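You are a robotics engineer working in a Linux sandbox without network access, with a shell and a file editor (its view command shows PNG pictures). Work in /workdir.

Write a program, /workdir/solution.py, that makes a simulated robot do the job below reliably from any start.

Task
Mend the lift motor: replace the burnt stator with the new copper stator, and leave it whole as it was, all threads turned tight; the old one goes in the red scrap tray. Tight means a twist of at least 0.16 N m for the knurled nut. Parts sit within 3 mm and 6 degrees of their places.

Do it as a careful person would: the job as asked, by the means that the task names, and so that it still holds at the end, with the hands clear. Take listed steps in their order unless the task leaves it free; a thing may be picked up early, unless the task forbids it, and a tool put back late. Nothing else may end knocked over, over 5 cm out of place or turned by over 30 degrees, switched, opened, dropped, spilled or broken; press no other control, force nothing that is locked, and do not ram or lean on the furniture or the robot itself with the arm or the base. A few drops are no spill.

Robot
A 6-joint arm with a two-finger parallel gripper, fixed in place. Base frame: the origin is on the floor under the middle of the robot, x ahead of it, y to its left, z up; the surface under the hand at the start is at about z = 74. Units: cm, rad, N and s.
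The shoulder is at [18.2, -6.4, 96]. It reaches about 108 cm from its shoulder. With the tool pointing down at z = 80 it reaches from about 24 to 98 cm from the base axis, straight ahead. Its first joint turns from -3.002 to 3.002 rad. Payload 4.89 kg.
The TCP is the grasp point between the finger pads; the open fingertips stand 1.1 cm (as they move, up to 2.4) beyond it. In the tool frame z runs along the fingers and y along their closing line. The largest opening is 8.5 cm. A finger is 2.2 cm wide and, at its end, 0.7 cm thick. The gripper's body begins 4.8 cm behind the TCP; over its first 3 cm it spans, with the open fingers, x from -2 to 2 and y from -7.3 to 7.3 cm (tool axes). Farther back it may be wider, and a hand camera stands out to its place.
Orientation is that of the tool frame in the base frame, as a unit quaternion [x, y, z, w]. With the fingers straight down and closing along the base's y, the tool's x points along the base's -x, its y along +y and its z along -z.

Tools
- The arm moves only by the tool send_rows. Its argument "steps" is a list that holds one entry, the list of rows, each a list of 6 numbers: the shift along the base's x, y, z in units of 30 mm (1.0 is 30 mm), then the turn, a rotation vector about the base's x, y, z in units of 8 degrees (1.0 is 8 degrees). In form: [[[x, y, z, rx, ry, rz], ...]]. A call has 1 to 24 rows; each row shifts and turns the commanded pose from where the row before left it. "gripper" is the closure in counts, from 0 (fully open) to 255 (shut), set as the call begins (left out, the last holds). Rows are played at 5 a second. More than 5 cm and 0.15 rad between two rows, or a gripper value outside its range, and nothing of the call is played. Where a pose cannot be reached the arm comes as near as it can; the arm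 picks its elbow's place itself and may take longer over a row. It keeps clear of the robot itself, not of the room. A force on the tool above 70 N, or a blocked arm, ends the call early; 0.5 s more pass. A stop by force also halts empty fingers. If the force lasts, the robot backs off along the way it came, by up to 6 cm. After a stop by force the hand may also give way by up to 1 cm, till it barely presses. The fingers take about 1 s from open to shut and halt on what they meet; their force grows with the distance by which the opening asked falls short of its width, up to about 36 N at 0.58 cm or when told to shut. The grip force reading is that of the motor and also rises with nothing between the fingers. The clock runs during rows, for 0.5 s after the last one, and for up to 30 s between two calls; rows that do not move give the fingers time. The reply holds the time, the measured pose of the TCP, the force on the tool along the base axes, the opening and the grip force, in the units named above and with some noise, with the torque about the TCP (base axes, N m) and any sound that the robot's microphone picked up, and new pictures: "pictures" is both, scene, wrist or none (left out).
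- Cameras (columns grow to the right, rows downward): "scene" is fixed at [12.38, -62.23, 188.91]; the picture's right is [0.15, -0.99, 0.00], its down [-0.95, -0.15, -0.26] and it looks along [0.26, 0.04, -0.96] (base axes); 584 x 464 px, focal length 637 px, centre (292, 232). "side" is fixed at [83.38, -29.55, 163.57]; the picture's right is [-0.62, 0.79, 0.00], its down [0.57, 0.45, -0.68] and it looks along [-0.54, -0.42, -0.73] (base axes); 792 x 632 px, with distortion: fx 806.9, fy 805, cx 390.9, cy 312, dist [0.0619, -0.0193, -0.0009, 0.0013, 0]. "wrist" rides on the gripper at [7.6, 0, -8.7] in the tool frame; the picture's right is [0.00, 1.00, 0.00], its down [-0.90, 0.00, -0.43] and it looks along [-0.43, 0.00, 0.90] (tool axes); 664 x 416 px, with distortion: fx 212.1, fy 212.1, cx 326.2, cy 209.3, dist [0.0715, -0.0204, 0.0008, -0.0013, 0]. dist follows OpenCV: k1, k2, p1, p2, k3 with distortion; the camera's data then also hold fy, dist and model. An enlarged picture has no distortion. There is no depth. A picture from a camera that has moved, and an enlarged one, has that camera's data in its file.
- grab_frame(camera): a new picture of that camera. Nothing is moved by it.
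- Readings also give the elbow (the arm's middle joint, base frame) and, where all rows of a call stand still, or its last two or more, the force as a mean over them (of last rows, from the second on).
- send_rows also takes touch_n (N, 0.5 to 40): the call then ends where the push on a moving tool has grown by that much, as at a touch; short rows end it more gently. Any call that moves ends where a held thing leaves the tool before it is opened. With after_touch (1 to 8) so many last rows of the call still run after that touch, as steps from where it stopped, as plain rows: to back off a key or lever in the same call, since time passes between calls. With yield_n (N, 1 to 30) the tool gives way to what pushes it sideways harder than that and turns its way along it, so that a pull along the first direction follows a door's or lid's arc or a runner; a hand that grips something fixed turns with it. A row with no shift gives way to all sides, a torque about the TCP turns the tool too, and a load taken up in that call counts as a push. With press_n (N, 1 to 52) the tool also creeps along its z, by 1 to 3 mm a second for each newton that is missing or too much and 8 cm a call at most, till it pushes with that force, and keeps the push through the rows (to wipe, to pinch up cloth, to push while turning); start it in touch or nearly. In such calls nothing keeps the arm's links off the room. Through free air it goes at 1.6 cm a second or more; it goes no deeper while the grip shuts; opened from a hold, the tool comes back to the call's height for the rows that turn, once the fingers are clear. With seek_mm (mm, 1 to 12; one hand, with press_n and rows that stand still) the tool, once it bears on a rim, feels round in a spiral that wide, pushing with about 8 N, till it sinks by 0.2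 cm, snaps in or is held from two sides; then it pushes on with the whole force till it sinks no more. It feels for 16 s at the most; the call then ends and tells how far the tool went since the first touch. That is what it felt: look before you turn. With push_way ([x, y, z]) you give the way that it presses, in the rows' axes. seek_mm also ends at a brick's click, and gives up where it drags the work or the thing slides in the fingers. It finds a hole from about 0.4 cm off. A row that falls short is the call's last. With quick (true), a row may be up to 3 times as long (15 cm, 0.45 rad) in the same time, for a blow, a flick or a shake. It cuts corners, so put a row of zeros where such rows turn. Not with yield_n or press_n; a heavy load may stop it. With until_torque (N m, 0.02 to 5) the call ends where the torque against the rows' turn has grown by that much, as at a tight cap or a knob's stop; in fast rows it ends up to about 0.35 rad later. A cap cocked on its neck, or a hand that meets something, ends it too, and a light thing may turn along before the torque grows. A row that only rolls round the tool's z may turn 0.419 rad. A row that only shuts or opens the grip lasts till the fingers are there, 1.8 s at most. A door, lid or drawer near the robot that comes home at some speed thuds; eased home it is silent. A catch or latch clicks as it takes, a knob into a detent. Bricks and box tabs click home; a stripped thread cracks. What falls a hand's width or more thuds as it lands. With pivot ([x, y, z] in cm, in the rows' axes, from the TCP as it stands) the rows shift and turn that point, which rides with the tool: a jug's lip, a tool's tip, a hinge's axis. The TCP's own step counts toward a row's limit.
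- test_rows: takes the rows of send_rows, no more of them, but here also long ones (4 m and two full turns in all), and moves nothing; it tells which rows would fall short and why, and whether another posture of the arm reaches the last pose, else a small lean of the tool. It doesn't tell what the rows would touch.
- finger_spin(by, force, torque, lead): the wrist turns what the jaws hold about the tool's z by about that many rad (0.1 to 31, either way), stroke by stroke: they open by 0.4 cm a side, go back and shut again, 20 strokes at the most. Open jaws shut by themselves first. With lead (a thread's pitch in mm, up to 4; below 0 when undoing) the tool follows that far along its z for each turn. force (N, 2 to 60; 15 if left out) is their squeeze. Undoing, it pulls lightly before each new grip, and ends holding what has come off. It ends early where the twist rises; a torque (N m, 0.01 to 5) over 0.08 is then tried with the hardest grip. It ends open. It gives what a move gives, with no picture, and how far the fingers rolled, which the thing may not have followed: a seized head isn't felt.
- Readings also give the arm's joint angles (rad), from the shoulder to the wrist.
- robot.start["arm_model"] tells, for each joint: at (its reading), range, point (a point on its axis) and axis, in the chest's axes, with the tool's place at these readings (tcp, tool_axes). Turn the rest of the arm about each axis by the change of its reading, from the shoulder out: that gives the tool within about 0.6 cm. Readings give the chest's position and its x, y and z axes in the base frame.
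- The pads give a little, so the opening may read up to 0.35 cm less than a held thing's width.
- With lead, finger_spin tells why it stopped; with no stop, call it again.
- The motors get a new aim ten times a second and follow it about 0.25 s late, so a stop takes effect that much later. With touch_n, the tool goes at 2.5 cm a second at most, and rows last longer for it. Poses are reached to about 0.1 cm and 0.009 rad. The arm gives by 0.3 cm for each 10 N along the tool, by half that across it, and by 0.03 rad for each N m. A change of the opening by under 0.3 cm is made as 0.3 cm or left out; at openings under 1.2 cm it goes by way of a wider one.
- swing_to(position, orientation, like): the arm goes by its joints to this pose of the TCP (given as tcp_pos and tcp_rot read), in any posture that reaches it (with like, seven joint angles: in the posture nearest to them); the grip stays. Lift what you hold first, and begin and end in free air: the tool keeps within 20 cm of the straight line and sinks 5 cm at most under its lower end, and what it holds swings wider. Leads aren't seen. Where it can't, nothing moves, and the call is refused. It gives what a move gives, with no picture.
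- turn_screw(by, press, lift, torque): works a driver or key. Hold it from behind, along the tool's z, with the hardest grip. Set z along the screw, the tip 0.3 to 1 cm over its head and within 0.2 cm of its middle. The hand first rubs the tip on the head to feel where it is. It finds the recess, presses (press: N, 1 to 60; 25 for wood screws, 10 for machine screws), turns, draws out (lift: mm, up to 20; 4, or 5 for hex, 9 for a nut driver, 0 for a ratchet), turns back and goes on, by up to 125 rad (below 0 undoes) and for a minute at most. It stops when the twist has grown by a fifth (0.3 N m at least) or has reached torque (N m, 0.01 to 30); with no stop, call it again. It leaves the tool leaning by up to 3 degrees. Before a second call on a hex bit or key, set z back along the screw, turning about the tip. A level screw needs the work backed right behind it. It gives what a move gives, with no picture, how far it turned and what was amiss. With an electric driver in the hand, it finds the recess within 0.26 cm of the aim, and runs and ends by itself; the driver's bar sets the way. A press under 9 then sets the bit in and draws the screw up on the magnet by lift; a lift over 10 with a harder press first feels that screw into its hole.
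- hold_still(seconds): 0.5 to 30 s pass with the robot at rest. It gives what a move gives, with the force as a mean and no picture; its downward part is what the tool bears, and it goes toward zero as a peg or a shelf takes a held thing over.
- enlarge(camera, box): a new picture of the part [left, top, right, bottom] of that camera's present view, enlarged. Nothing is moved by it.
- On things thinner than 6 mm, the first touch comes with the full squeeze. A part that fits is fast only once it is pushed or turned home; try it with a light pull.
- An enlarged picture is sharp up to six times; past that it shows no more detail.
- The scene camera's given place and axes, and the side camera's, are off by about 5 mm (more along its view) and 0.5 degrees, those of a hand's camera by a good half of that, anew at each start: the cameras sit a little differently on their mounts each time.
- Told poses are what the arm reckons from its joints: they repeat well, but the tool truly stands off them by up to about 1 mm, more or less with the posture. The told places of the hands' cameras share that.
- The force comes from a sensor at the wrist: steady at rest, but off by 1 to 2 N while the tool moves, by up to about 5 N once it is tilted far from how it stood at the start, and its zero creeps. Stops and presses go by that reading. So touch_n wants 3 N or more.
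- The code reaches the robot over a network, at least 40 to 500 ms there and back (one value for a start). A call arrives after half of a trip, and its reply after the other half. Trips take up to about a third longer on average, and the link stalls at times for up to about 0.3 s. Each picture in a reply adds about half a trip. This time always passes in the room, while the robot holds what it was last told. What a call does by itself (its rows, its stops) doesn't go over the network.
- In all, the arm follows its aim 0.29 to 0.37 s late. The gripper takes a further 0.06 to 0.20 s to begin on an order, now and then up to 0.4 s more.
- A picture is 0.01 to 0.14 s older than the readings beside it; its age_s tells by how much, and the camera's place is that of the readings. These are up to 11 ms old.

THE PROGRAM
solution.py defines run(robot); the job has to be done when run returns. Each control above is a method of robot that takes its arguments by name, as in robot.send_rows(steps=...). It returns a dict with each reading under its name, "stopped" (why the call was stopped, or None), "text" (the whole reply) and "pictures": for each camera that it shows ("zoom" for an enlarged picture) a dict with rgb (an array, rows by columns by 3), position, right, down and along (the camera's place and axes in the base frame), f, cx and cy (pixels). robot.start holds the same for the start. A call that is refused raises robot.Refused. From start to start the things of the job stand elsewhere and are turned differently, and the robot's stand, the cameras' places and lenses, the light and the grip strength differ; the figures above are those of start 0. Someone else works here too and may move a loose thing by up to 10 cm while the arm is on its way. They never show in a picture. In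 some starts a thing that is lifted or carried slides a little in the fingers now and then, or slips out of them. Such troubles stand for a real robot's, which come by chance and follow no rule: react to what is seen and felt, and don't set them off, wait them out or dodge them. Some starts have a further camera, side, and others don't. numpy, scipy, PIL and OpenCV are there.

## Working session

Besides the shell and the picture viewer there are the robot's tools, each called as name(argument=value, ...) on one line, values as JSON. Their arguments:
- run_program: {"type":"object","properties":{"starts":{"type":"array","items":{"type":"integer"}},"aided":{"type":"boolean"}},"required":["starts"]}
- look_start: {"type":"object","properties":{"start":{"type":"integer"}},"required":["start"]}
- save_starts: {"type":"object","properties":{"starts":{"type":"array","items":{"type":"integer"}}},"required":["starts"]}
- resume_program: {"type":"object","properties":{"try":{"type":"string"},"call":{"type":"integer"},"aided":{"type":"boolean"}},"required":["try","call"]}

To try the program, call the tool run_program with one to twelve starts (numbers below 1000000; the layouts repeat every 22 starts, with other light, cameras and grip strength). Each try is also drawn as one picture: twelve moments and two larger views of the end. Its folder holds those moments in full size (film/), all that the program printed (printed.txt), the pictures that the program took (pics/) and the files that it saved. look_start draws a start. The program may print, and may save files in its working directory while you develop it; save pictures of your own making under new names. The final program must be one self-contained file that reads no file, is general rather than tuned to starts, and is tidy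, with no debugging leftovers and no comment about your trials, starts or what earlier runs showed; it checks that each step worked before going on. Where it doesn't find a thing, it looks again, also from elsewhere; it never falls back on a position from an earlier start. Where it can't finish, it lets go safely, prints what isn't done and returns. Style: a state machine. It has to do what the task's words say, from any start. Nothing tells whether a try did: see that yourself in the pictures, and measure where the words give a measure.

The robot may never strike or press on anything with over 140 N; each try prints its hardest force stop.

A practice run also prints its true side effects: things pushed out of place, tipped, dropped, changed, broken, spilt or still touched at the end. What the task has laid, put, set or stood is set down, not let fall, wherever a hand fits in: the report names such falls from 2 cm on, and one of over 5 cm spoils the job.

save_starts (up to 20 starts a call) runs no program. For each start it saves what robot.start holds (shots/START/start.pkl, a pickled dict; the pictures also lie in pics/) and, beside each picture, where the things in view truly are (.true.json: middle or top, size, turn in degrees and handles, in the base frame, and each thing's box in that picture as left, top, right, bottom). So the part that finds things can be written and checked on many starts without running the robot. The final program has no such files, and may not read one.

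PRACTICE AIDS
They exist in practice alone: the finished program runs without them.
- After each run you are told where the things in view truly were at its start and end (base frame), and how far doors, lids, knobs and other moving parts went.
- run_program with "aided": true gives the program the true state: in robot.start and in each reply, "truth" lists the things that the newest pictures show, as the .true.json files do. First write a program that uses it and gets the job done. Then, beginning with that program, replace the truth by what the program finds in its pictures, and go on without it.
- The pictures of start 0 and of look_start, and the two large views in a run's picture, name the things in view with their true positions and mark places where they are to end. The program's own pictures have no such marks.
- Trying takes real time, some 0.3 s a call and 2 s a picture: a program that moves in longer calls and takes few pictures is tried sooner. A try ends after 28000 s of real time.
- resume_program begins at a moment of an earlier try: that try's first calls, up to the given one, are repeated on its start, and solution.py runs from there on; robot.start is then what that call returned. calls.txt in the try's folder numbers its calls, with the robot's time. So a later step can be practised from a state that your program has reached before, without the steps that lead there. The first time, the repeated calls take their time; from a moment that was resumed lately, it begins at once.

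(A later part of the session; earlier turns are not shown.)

View /workdir/ov0.png

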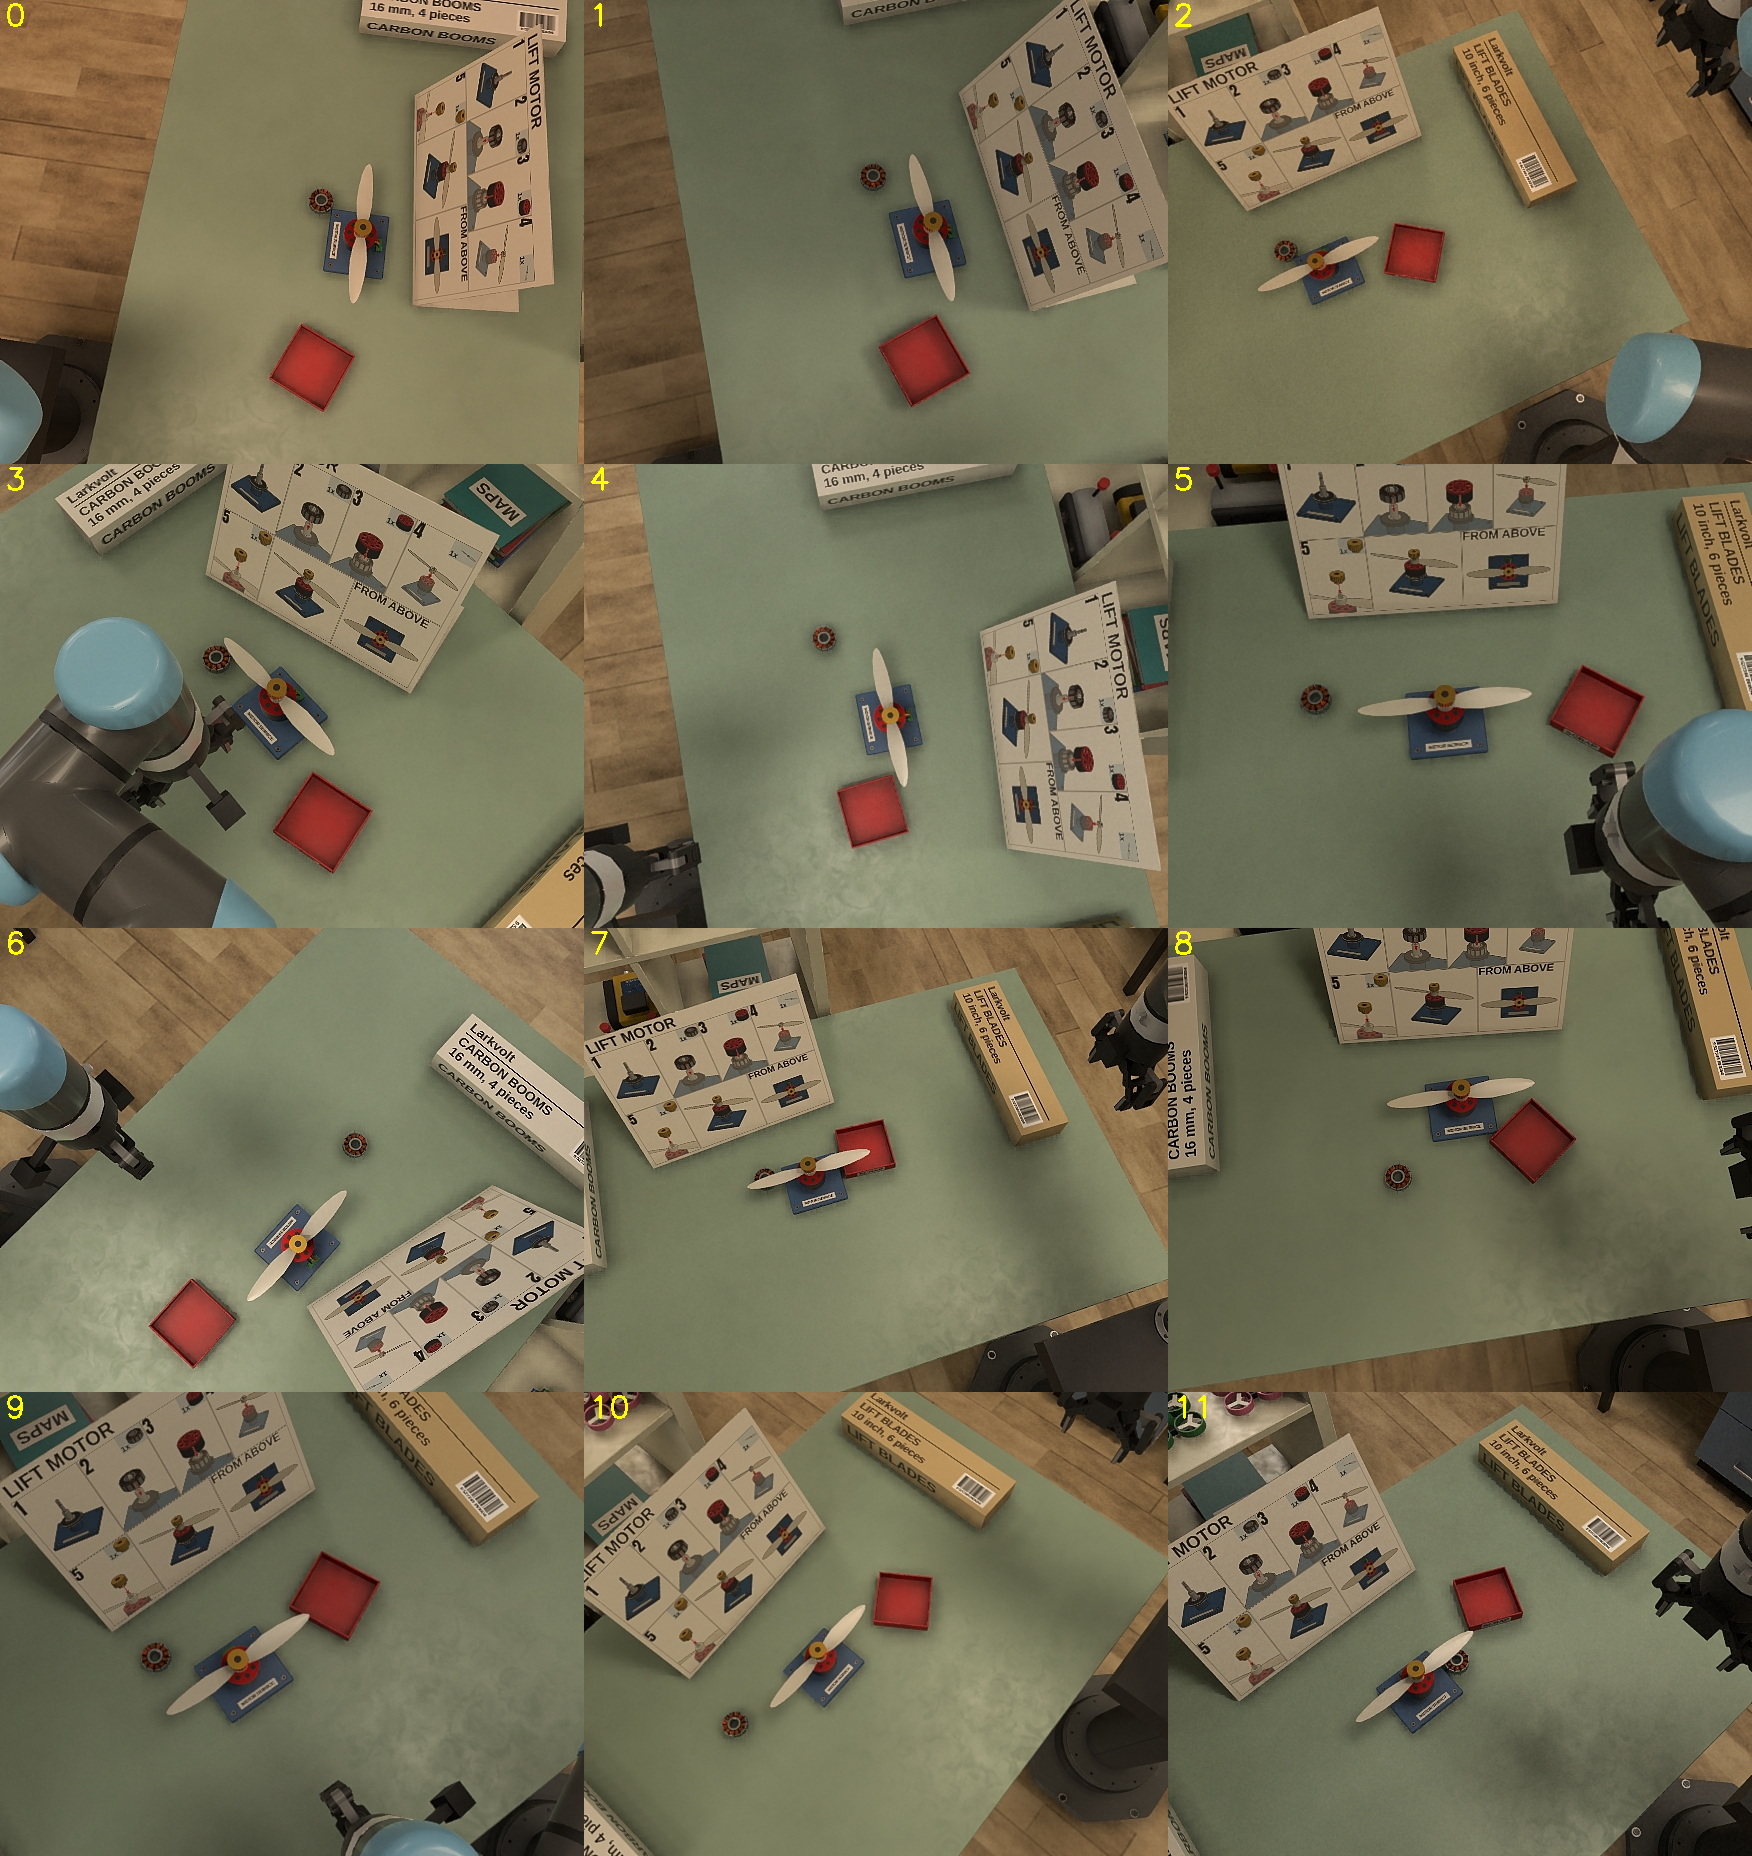

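View /workdir/ov1.png

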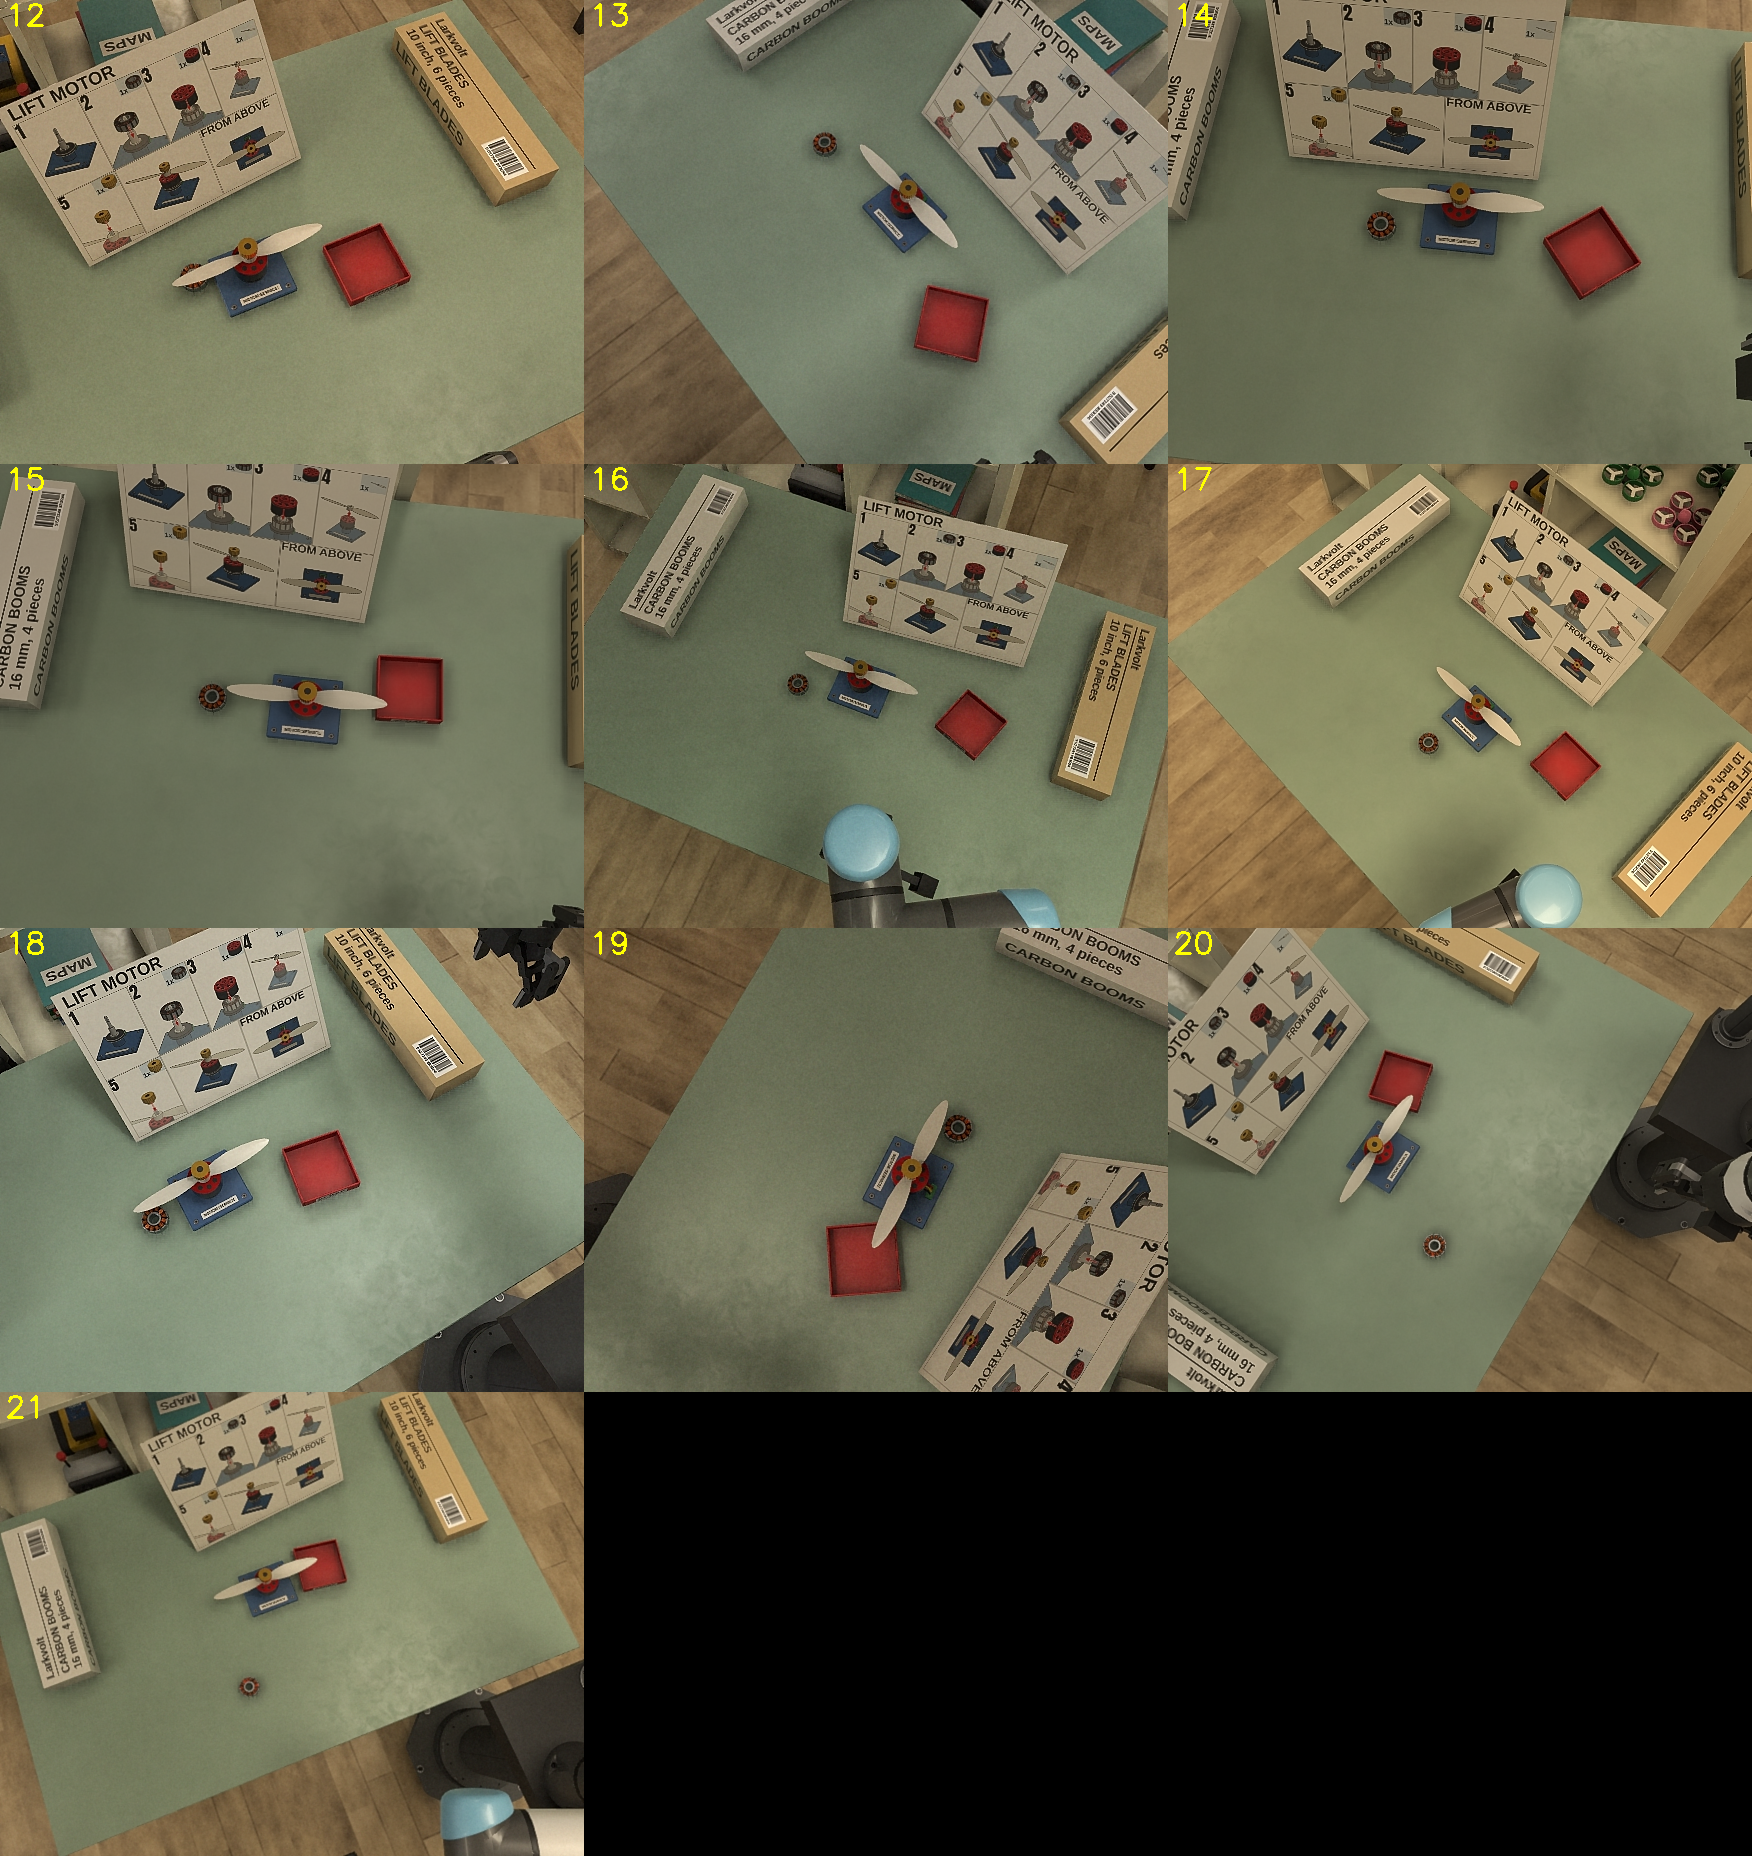

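```bash
cd /workdir; cat > solution.py <<'E'
import numpy as np, cv2
def proj(c,p):
    d=np.array(p,float)-c['position']; z=d@c['along']
    return c['cx']+c['f']*(d@c['right'])/z, c['cy']+c['f']*(d@c['down'])/z
def run(robot):
    s=robot.start
    print([m for m in dir(robot) if not m.startswith('_')])
    T={t['name']:t for t in s['truth']} if isinstance(s['truth'],list) else s['truth']
    print(s['truth'])
    def z(cam,box):
        r=robot.enlarge(camera=cam,box=[int(b) for b in box]); print(r['text']); p=r['pictures']['zoom']; print({k:(v if k!='rgb' else v.shape) for k,v in p.items()})
    z('scene',[0,30,200,190]); z('scene',[110,0,310,160]); z('scene',[40,130,240,290]);z('scene',[130,80,330,240])
    for cam in ('scene','side'):
        u,v=proj(s['pictures'][cam],[43,-75.5,81]); z(cam,[u-50,v-40,u+50,v+40])
E
```

```text
(no output)
```

run_program(starts=[12], aided=true)

```text
start 12: the program ran to its end; ended at 2 s after 6 calls; force stops 0; side effects: none; picture: runs/003_start12/film.png
truly, at the start (base frame, cm): copper stator middle [52.0, -78.8, 75.0], turned 82.0 degrees; motor bell middle [43.0, -75.5, 80.5], turned 180.0 degrees; lift propeller middle [43.0, -75.5, 82.9], turned 180.0 degrees; knurled nut middle [43.0, -75.5, 84.7], turned 180.0 degrees; red scrap tray top [24.7, -69.5, 74.4], turned -180.0 degrees
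truly, at the end (base frame, cm): copper stator middle [52.0, -78.8, 75.0], turned 82.0 degrees; motor bell middle [43.0, -75.5, 80.5], turned 180.0 degrees; lift propeller middle [43.0, -75.5, 82.9], turned 180.0 degrees; knurled nut middle [43.0, -75.5, 84.7], turned 180.0 degrees; red scrap tray top [24.7, -69.5, 74.4], turned -180.0 degrees
['Refused', 'start']
[{'name': 'copper stator', 'centre': [52.0, -78.8, 75.0], 'size': [4.6, 4.6, 2.0], 'yaw': 82.0, 'tilt': 0, 'foot_top_z': [74.0, 76.0]}, {'name': 'motor bell', 'centre': [43.0, -75.5, 80.5], 'size': [5.7, 5.7, 3.4], 'yaw': 180.0, 'tilt': 0, 'foot_top_z': [78.8, 82.2]}, {'name': 'lift propeller', 'centre': [43.0, -75.5, 82.9], 'size': [25.2, 2.9, 1.4], 'yaw': 180.0, 'tilt': 0, 'foot_top_z': [82.2, 83.6]}, {'name': 'knurled nut', 'centre': [43.0, -75.5, 84.7], 'size': [3.0, 3.0, 2.2], 'yaw': 180.0, 'tilt': 0, 'foot_top_z': [83.6, 85.8]}, {'name': 'red scrap tray', 'top': [24.7, -69.5, 74.4], 'size': [10.0, 10.0], 'yaw': -180.0}]
2.90 times; it has an f, cx and cy of its own
{'position': array([ 52.89, -34.27, 173.55]), 'right': array([-0.9153,  0.4028,  0.    ]), 'down': array([ 0.3593,  0.8164, -0.4521]), 'along': array([-0.1821, -0.4138, -0.892 ]), 'f': 1848.5, 'cx': 846.8, 'cy': 585.8, 'age_s': 0.032, 'rgb': (464, 584, 3)}
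2.90 times; it has an f, cx and cy of its own
{'position': array([ 52.89, -34.27, 173.55]), 'right': array([-0.9153,  0.4028,  0.    ]), 'down': array([ 0.3593,  0.8164, -0.4521]), 'along': array([-0.1821, -0.4138, -0.892 ]), 'f': 1848.5, 'cx': 529.8, 'cy': 672.8, 'age_s': 0.049, 'rgb': (464, 584, 3)}
2.90 times; it has an f, cx and cy of its own
{'position': array([ 52.89, -34.27, 173.55]), 'right': array([-0.9153,  0.4028,  0.    ]), 'down': array([ 0.3593,  0.8164, -0.4521]), 'along': array([-0.1821, -0.4138, -0.892 ]), 'f': 1848.5, 'cx': 732.8, 'cy': 295.8, 'age_s': 0.032, 'rgb': (464, 584, 3)}
2.90 times; it has an f, cx and cy of its own
{'position': array([ 52.89, -34.27, 173.55]), 'right': array([-0.9153,  0.4028,  0.    ]), 'down': array([ 0.3593,  0.8164, -0.4521]), 'along': array([-0.1821, -0.4138, -0.892 ]), 'f': 1848.5, 'cx': 471.8, 'cy': 440.8, 'age_s': 0.035, 'rgb': (464, 584, 3)}
5.80 times; it has an f, cx and cy of its own
{'position': array([ 52.89, -34.27, 173.55]), 'right': array([-0.9153,  0.4028,  0.    ]), 'down': array([ 0.3593,  0.8164, -0.4521]), 'along': array([-0.1821, -0.4138, -0.892 ]), 'f': 3697.0, 'cx': 570.4, 'cy': 63.8, 'age_s': 0.028, 'rgb': (464, 584, 3)}
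7.89 times; it has an f, cx and cy of its own
{'position': array([ 99.92,  22.19, 156.57]), 'right': array([-0.8144,  0.5803,  0.    ]), 'down': array([ 0.2782,  0.3904, -0.8776]), 'along': array([-0.5093, -0.7147, -0.4793]), 'f': 6668.4, 'cx': 908.1, 'cy': -292.7, 'age_s': 0.045, 'rgb': (632, 792, 3)}
```

```bash
cd /workdir; ls -R runs/003_start12; cat runs/003_start12/calls.txt; cat > mont.py <<'E'
import sys,cv2,numpy as np,os
def mont(files,out,cols=3,w=584,labels=None):
    ims=[]
    for i,f in enumerate(files):
        im=cv2.imread(f) if isinstance(f,str) else f
        h=int(im.shape[0]*w/im.shape[1]); im=cv2.resize(im,(w,h),interpolation=cv2.INTER_AREA if w<im.shape[1] else cv2.INTER_CUBIC)
        lab=labels[i] if labels else (os.path.basename(f) if isinstance(f,str) else str(i))
        cv2.putText(im,lab,(4,14),0,0.5,(0,255,255),1)
        ims.append(im)
    H=max(i.shape[0] for i in ims)
    ims=[np.vstack([i,np.zeros((H-i.shape[0],w,3),np.uint8)]) for i in ims]
    while len(ims)%cols: ims.append(ims[0]*0)
    cv2.imwrite(out,np.vstack([np.hstack(ims[r:r+cols]) for r in range(0,len(ims),cols)]))
if __name__=='__main__':
    mont(sys.argv[4:],sys.argv[1],int(sys.argv[2]),int(sys.argv[3]))
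E
python3 mont.py m.png 2 800 runs/003_start12/pics/*zoom*.png
```

```text
runs/003_start12:
calls.txt
film
film.png
pics
printed.txt
solution.py

runs/003_start12/film:
00_0s.png
01_0s.png
02_0s.png
03_0s.png
04_0s.png
05_0s.png
06_2s.png
07_2s.png
08_2s.png
09_2s.png
10_2s.png
11_2s.png

runs/003_start12/pics:
000_scene.json
000_scene.png
000_side.json
000_side.png
000_wrist.json
000_wrist.png
001_zoom.json
001_zoom.png
002_zoom.json
002_zoom.png
003_zoom.json
003_zoom.png
004_zoom.json
004_zoom.png
005_zoom.json
005_zoom.png
006_zoom.json
006_zoom.png
1 0.1 s enlarge
2 0.4 s enlarge
3 0.6 s enlarge
4 0.9 s enlarge
5 1.1 s enlarge
6 1.4 s enlarge
```

View /workdir/m.png

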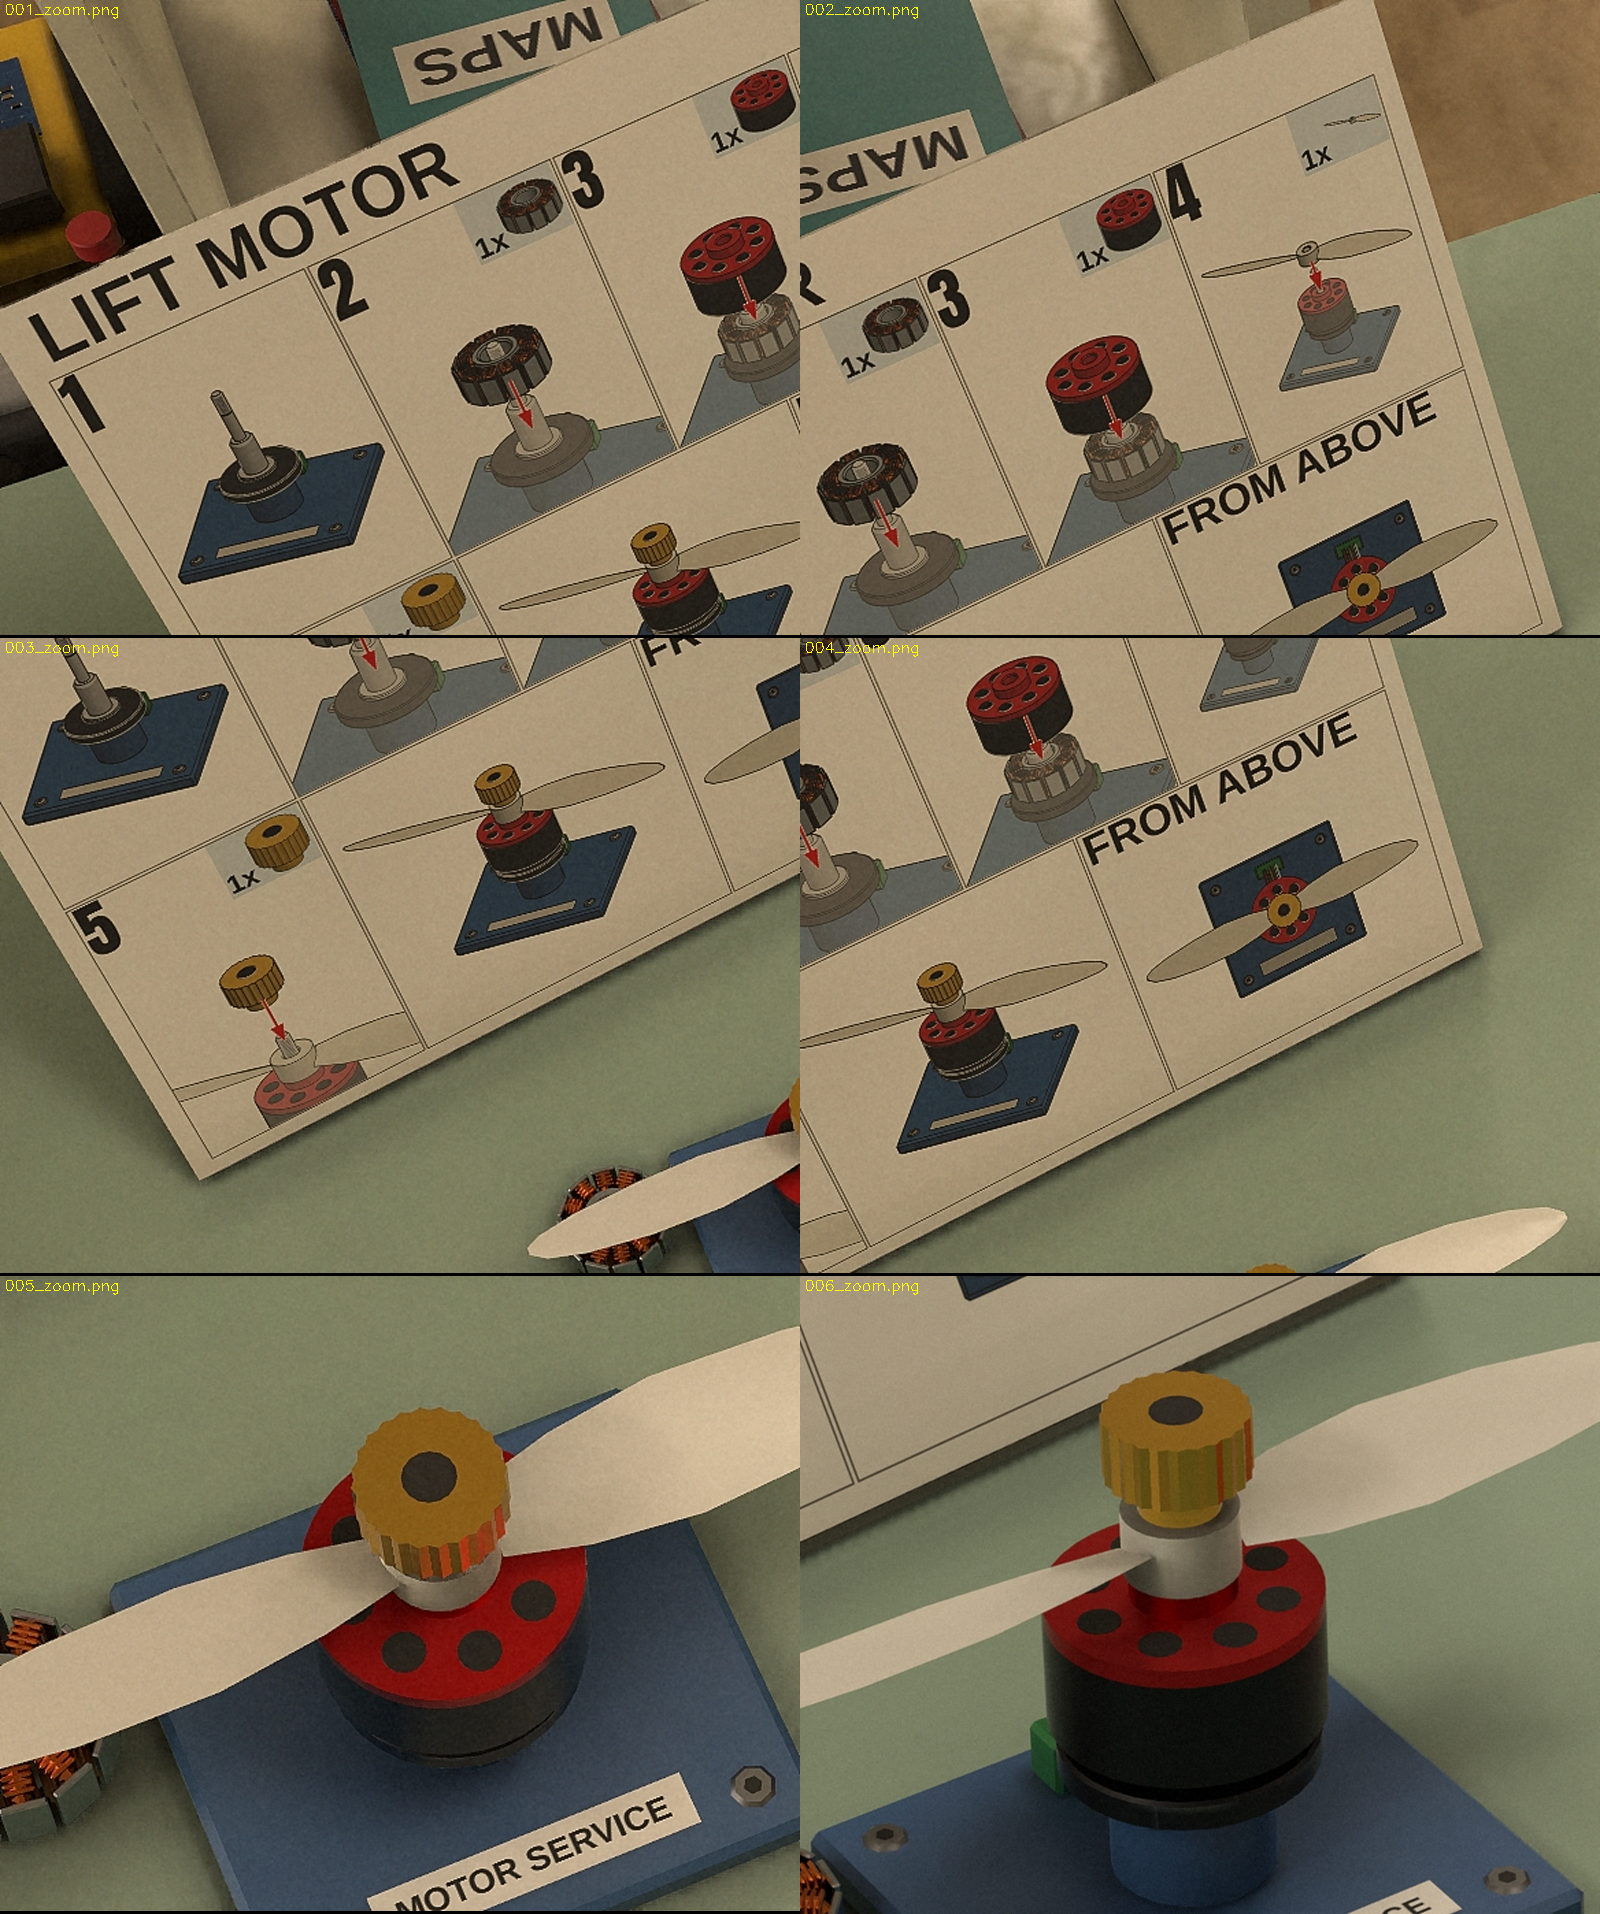

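```bash
cd /workdir; cat > lib0.py <<'E'
import numpy as np, cv2, math
from scipy.spatial.transform import Rotation as Rot
def proj(c,p):
    d=np.array(p,float)-c['position']; z=d@c['along']
    x,y=(d@c['right'])/z,(d@c['down'])/z
    if 'dist' in c:
        k1,k2,p1,p2,k3=c['dist']; r2=x*x+y*y; g=1+k1*r2+k2*r2*r2
        x,y=x*g+2*p1*x*y+p2*(r2+2*x*x), y*g+p1*(r2+2*y*y)+2*p2*x*y
    return c['cx']+c['f']*x, c['cy']+c.get('fy',c['f'])*y
DOWN=Rot.from_quat([0,1,0,0])
def tip(w): return math.sqrt(5.75**2-(w/2-0.55)**2)-3.3
def counts(w): return int(np.clip(round(255*(1-w/8.5)),0,255))
class A:
    def __init__(s,robot):
        s.r=robot; s.last=robot.start; s.n=0
    @property
    def pos(s): return np.array(s.last['tcp_pos'],float)
    @property
    def rot(s): return Rot.from_quat(s.last['tcp_rot'])
    @property
    def yaw(s):
        m=s.rot.as_matrix(); return math.atan2(-m[1,0],-m[0,0])
    def call(s,name,tag='',**k):
        r=getattr(s.r,name)(**k); s.n+=1
        if 'tcp_pos' in r:
            s.last=r
            extra=[l for l in r['text'].split('\n') if not l.startswith(('time_s','tcp_','contact_f','ft_t','width','gripper_f','joint a','elbow','chest'))]
            print(s.n,name,tag,'t',r['time_s'],r['tcp_pos'],'yaw %.3f'%s.yaw,'F',r['contact_force'],'T',r['ft_torque'],'w',r['width'],r['gripper_force'],r['stopped'],extra)
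        return r
    def go(s,p=None,yaw=None,step=2.5,tag='',still=0,**k):
        p=s.pos if p is None else np.array(p,float)
        yaw=s.yaw if yaw is None else yaw
        while True:
            d=p-s.pos; rv=(Rot.from_rotvec([0,0,yaw])*DOWN*s.rot.inv()).as_rotvec()
            n=max(1,math.ceil(np.linalg.norm(d)/step),math.ceil(np.linalg.norm(rv)/0.14))
            row=list(map(float,np.r_[d/n/3,rv/n/math.radians(8)]))
            m=min(n,24-still)
            r=s.call('send_rows',tag,steps=[[row]*m+[[0]*6]*still],**k)
            if m==n or r['stopped']: return r
    def grip(s,c,rows=1,**k): return s.call('send_rows','grip %d'%c,steps=[[[0]*6]*rows],gripper=c,**k)
    def cam(s):
        R=s.rot.as_matrix()
        return dict(position=s.pos+R@[7.6,0,-8.7],right=R@[0,1,0],down=R@[-.9035,0,-.4285],along=R@[-.4285,0,.9035],f=212.1,cx=326.2,cy=209.3,dist=[0.0715,-0.0204,0.0008,-0.0013,0])
    def zoom(s,p,z=4,cam='wrist'):
        c=s.cam() if cam=='wrist' else s.r.start['pictures'][cam]
        W,H=(664,416) if cam=='wrist' else c['rgb'].shape[1::-1]
        u,v=proj(c,p); w,h=W/z/2,H/z/2
        u=np.clip(u,w,W-w); v=np.clip(v,h,H-h)
        r=s.call('enlarge',camera=cam,box=[int(u-w),int(v-h),int(u+w),int(v+h)])
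        return r
def truth(r): return {t['name']:t for t in r.get('truth',[])}
E
cat > e1.py <<'E'
def run(robot):
    a=A(robot); T=truth(robot.start); m=np.array(T['knurled nut']['centre']); top=m+[0,0,1.1]
    a.go([m[0],m[1],104],0)
    a.go([m[0],m[1],93],0)
    a.call('grab_frame',camera='wrist'); r=a.zoom(top,5); print(r.keys(), r['text'], {k:v for k,v in r['pictures']['zoom'].items() if k!='rgb'})
    a.go([m[0],m[1],93],-math.pi/2); a.zoom(top,5)
    a.grip(counts(4.5))
    a.go([m[0],m[1],86.6],-math.pi/2,step=1.5,touch_n=8); a.call('grab_frame',camera='wrist'); a.zoom(top,3)
    a.zoom(top,6,'side')
    a.grip(255,3); a.zoom(top,6,'side');a.zoom(top,3)
    r=a.call('finger_spin',by=-31,force=25,torque=0.6,lead=-1.25); print(r['text'], truth(r).get('knurled nut'))
    r=a.zoom(top,6,'side'); print(truth(r).get('knurled nut'))
    a.zoom(top,3)
E
cat lib0.py e1.py > solution.py
```

```text
(no output)
```

run_program(starts=[12], aided=true)

```text
start 12: the program ran to its end; ended at 91 s after 17 calls; force stops 0; side effects: none; picture: runs/004_start12/film.png
truly, at the start (base frame, cm): copper stator middle [52.0, -78.8, 75.0], turned 82.0 degrees; motor bell middle [43.0, -75.5, 80.5], turned 180.0 degrees; lift propeller middle [43.0, -75.5, 82.9], turned 180.0 degrees; knurled nut middle [43.0, -75.5, 84.7], turned 180.0 degrees; red scrap tray top [24.7, -69.5, 74.4], turned -180.0 degrees
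truly, at the end (base frame, cm): copper stator middle [52.0, -78.8, 75.0], turned 82.0 degrees; motor bell middle [43.0, -75.5, 80.5], turned 180.0 degrees; lift propeller middle [43.0, -75.5, 82.9], turned 180.0 degrees; knurled nut middle [43.0, -75.5, 85.0], turned -10.0 degrees; red scrap tray top [24.7, -69.5, 74.4], turned -180.0 degrees; scrap tray middle [24.7, -69.5, 75.2], turned -180.0 degrees; leaflet middle [48.0, -100.3, 87.3], turned -172.0 degrees
1 send_rows  t 4.8 [42.97, -75.41, 104.07] yaw -0.000 F [-0.4, 0.4, 0.4] T [-0.07, -0.04, 0.0] w 8.53 0.1 None ["joints allow a turn about the tool's z of: [4.189, -1.745]"]
2 send_rows  t 6.8 [42.98, -75.47, 93.05] yaw -0.000 F [-0.5, 0.0, 0.8] T [-0.02, -0.06, 0.01] w 8.53 0.1 None ["joints allow a turn about the tool's z of: [4.189, -1.745]"]
dict_keys(['stopped', 'text', '5.01 times; it has an f, cx and cy of its own', 'truth', 'pictures']) 5.01 times; it has an f, cx and cy of its own {'position': array([ 35.38, -75.59, 101.59]), 'right': array([ 0.0016,  1.    , -0.    ]), 'down': array([ 0.9021, -0.0014,  0.4314]), 'along': array([ 4.314e-01, -8.000e-04, -9.021e-01]), 'f': 1063.4, 'cx': 334.9, 'cy': 206.4, 'age_s': 0.05}
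5 send_rows  t 10.5 [42.97, -75.47, 93.02] yaw -1.568 F [-0.1, 0.4, 0.6] T [-0.06, -0.01, 0.01] w 8.53 0.1 None ["joints allow a turn about the tool's z of: [2.618, -3.316]"]
7 send_rows grip 120 t 12.4 [42.97, -75.48, 93.02] yaw -1.568 F [0.0, 0.4, 0.5] T [-0.04, 0.01, 0.01] w 4.53 0.1 None ['mean force: [-0.17, 0.37, 0.56]', "joints allow a turn about the tool's z of: [2.618, -3.316]"]
8 send_rows  t 15.8 [43.07, -75.51, 86.62] yaw -1.568 F [-0.2, 0.3, 0.5] T [-0.04, -0.04, 0.02] w 4.53 0.0 None ["joints allow a turn about the tool's z of: [2.618, -3.316]"]
12 send_rows grip 255 t 18.6 [43.03, -75.51, 86.64] yaw -1.574 F [-2.2, 0.1, 0.6] T [-0.02, -0.01, 0.08] w 3.01 42.3 None ['mean force: [-1.26, 0.27, 0.48]', "joints allow a turn about the tool's z of: [2.618, -3.316]"]
15 finger_spin  t 90.3 [43.0, -75.49, 86.93] yaw 1.399 F [0.2, 0.0, 0.2] T [-0.02, 0.01, 0.0] w 4.5 0.1 None ['mean force: [0.16, -0.08, 0.17]', 'fingers rolled: -15.533', 'strokes: 6']
time_s: 90.3
tcp_pos: [43.0, -75.49, 86.93]
tcp_rot: [-0.644, 0.765, -0.003, -0.002]
contact_force: [0.2, 0.0, 0.2]
mean force: [0.16, -0.08, 0.17]
ft_torque: [-0.02, 0.01, 0.0]
width: 4.5
gripper_force: 0.1
joint angles: [-1.274, 0.958, 0.0, 0.855, 1.82, 1.573, -2.672]
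elbow: [16.82, -33.0, 120.5]
chest position: [0.02, -0.0, 96.01]
chest axes: [[1.0, 0.0, 0.0], [0.0, 1.0, 0.0], [0.0, 0.0, 1.0]]
fingers rolled: -15.533
strokes: 6 {'name': 'knurled nut', 'centre': [43.0, -75.5, 85.0], 'size': [3.0, 3.0, 2.2], 'yaw': -10.0, 'tilt': 0, 'foot_top_z': [83.9, 86.1]}
{'name': 'knurled nut', 'centre': [43.0, -75.5, 85.0], 'size': [3.0, 3.0, 2.2], 'yaw': -10.0, 'tilt': 0, 'foot_top_z': [83.9, 86.1]}
```

```bash
cd /workdir; ls runs/004_start12/pics/*.png; python3 mont.py m.png 3 600 $(ls runs/004_start12/pics/*.png | grep -v /000_)
```

```text
runs/004_start12/pics/000_scene.png
runs/004_start12/pics/000_side.png
runs/004_start12/pics/000_wrist.png
runs/004_start12/pics/004_wrist.png
runs/004_start12/pics/005_zoom.png
runs/004_start12/pics/007_zoom.png
runs/004_start12/pics/011_wrist.png
runs/004_start12/pics/012_zoom.png
runs/004_start12/pics/013_zoom.png
runs/004_start12/pics/016_zoom.png
runs/004_start12/pics/017_zoom.png
runs/004_start12/pics/020_zoom.png
runs/004_start12/pics/021_zoom.png
```

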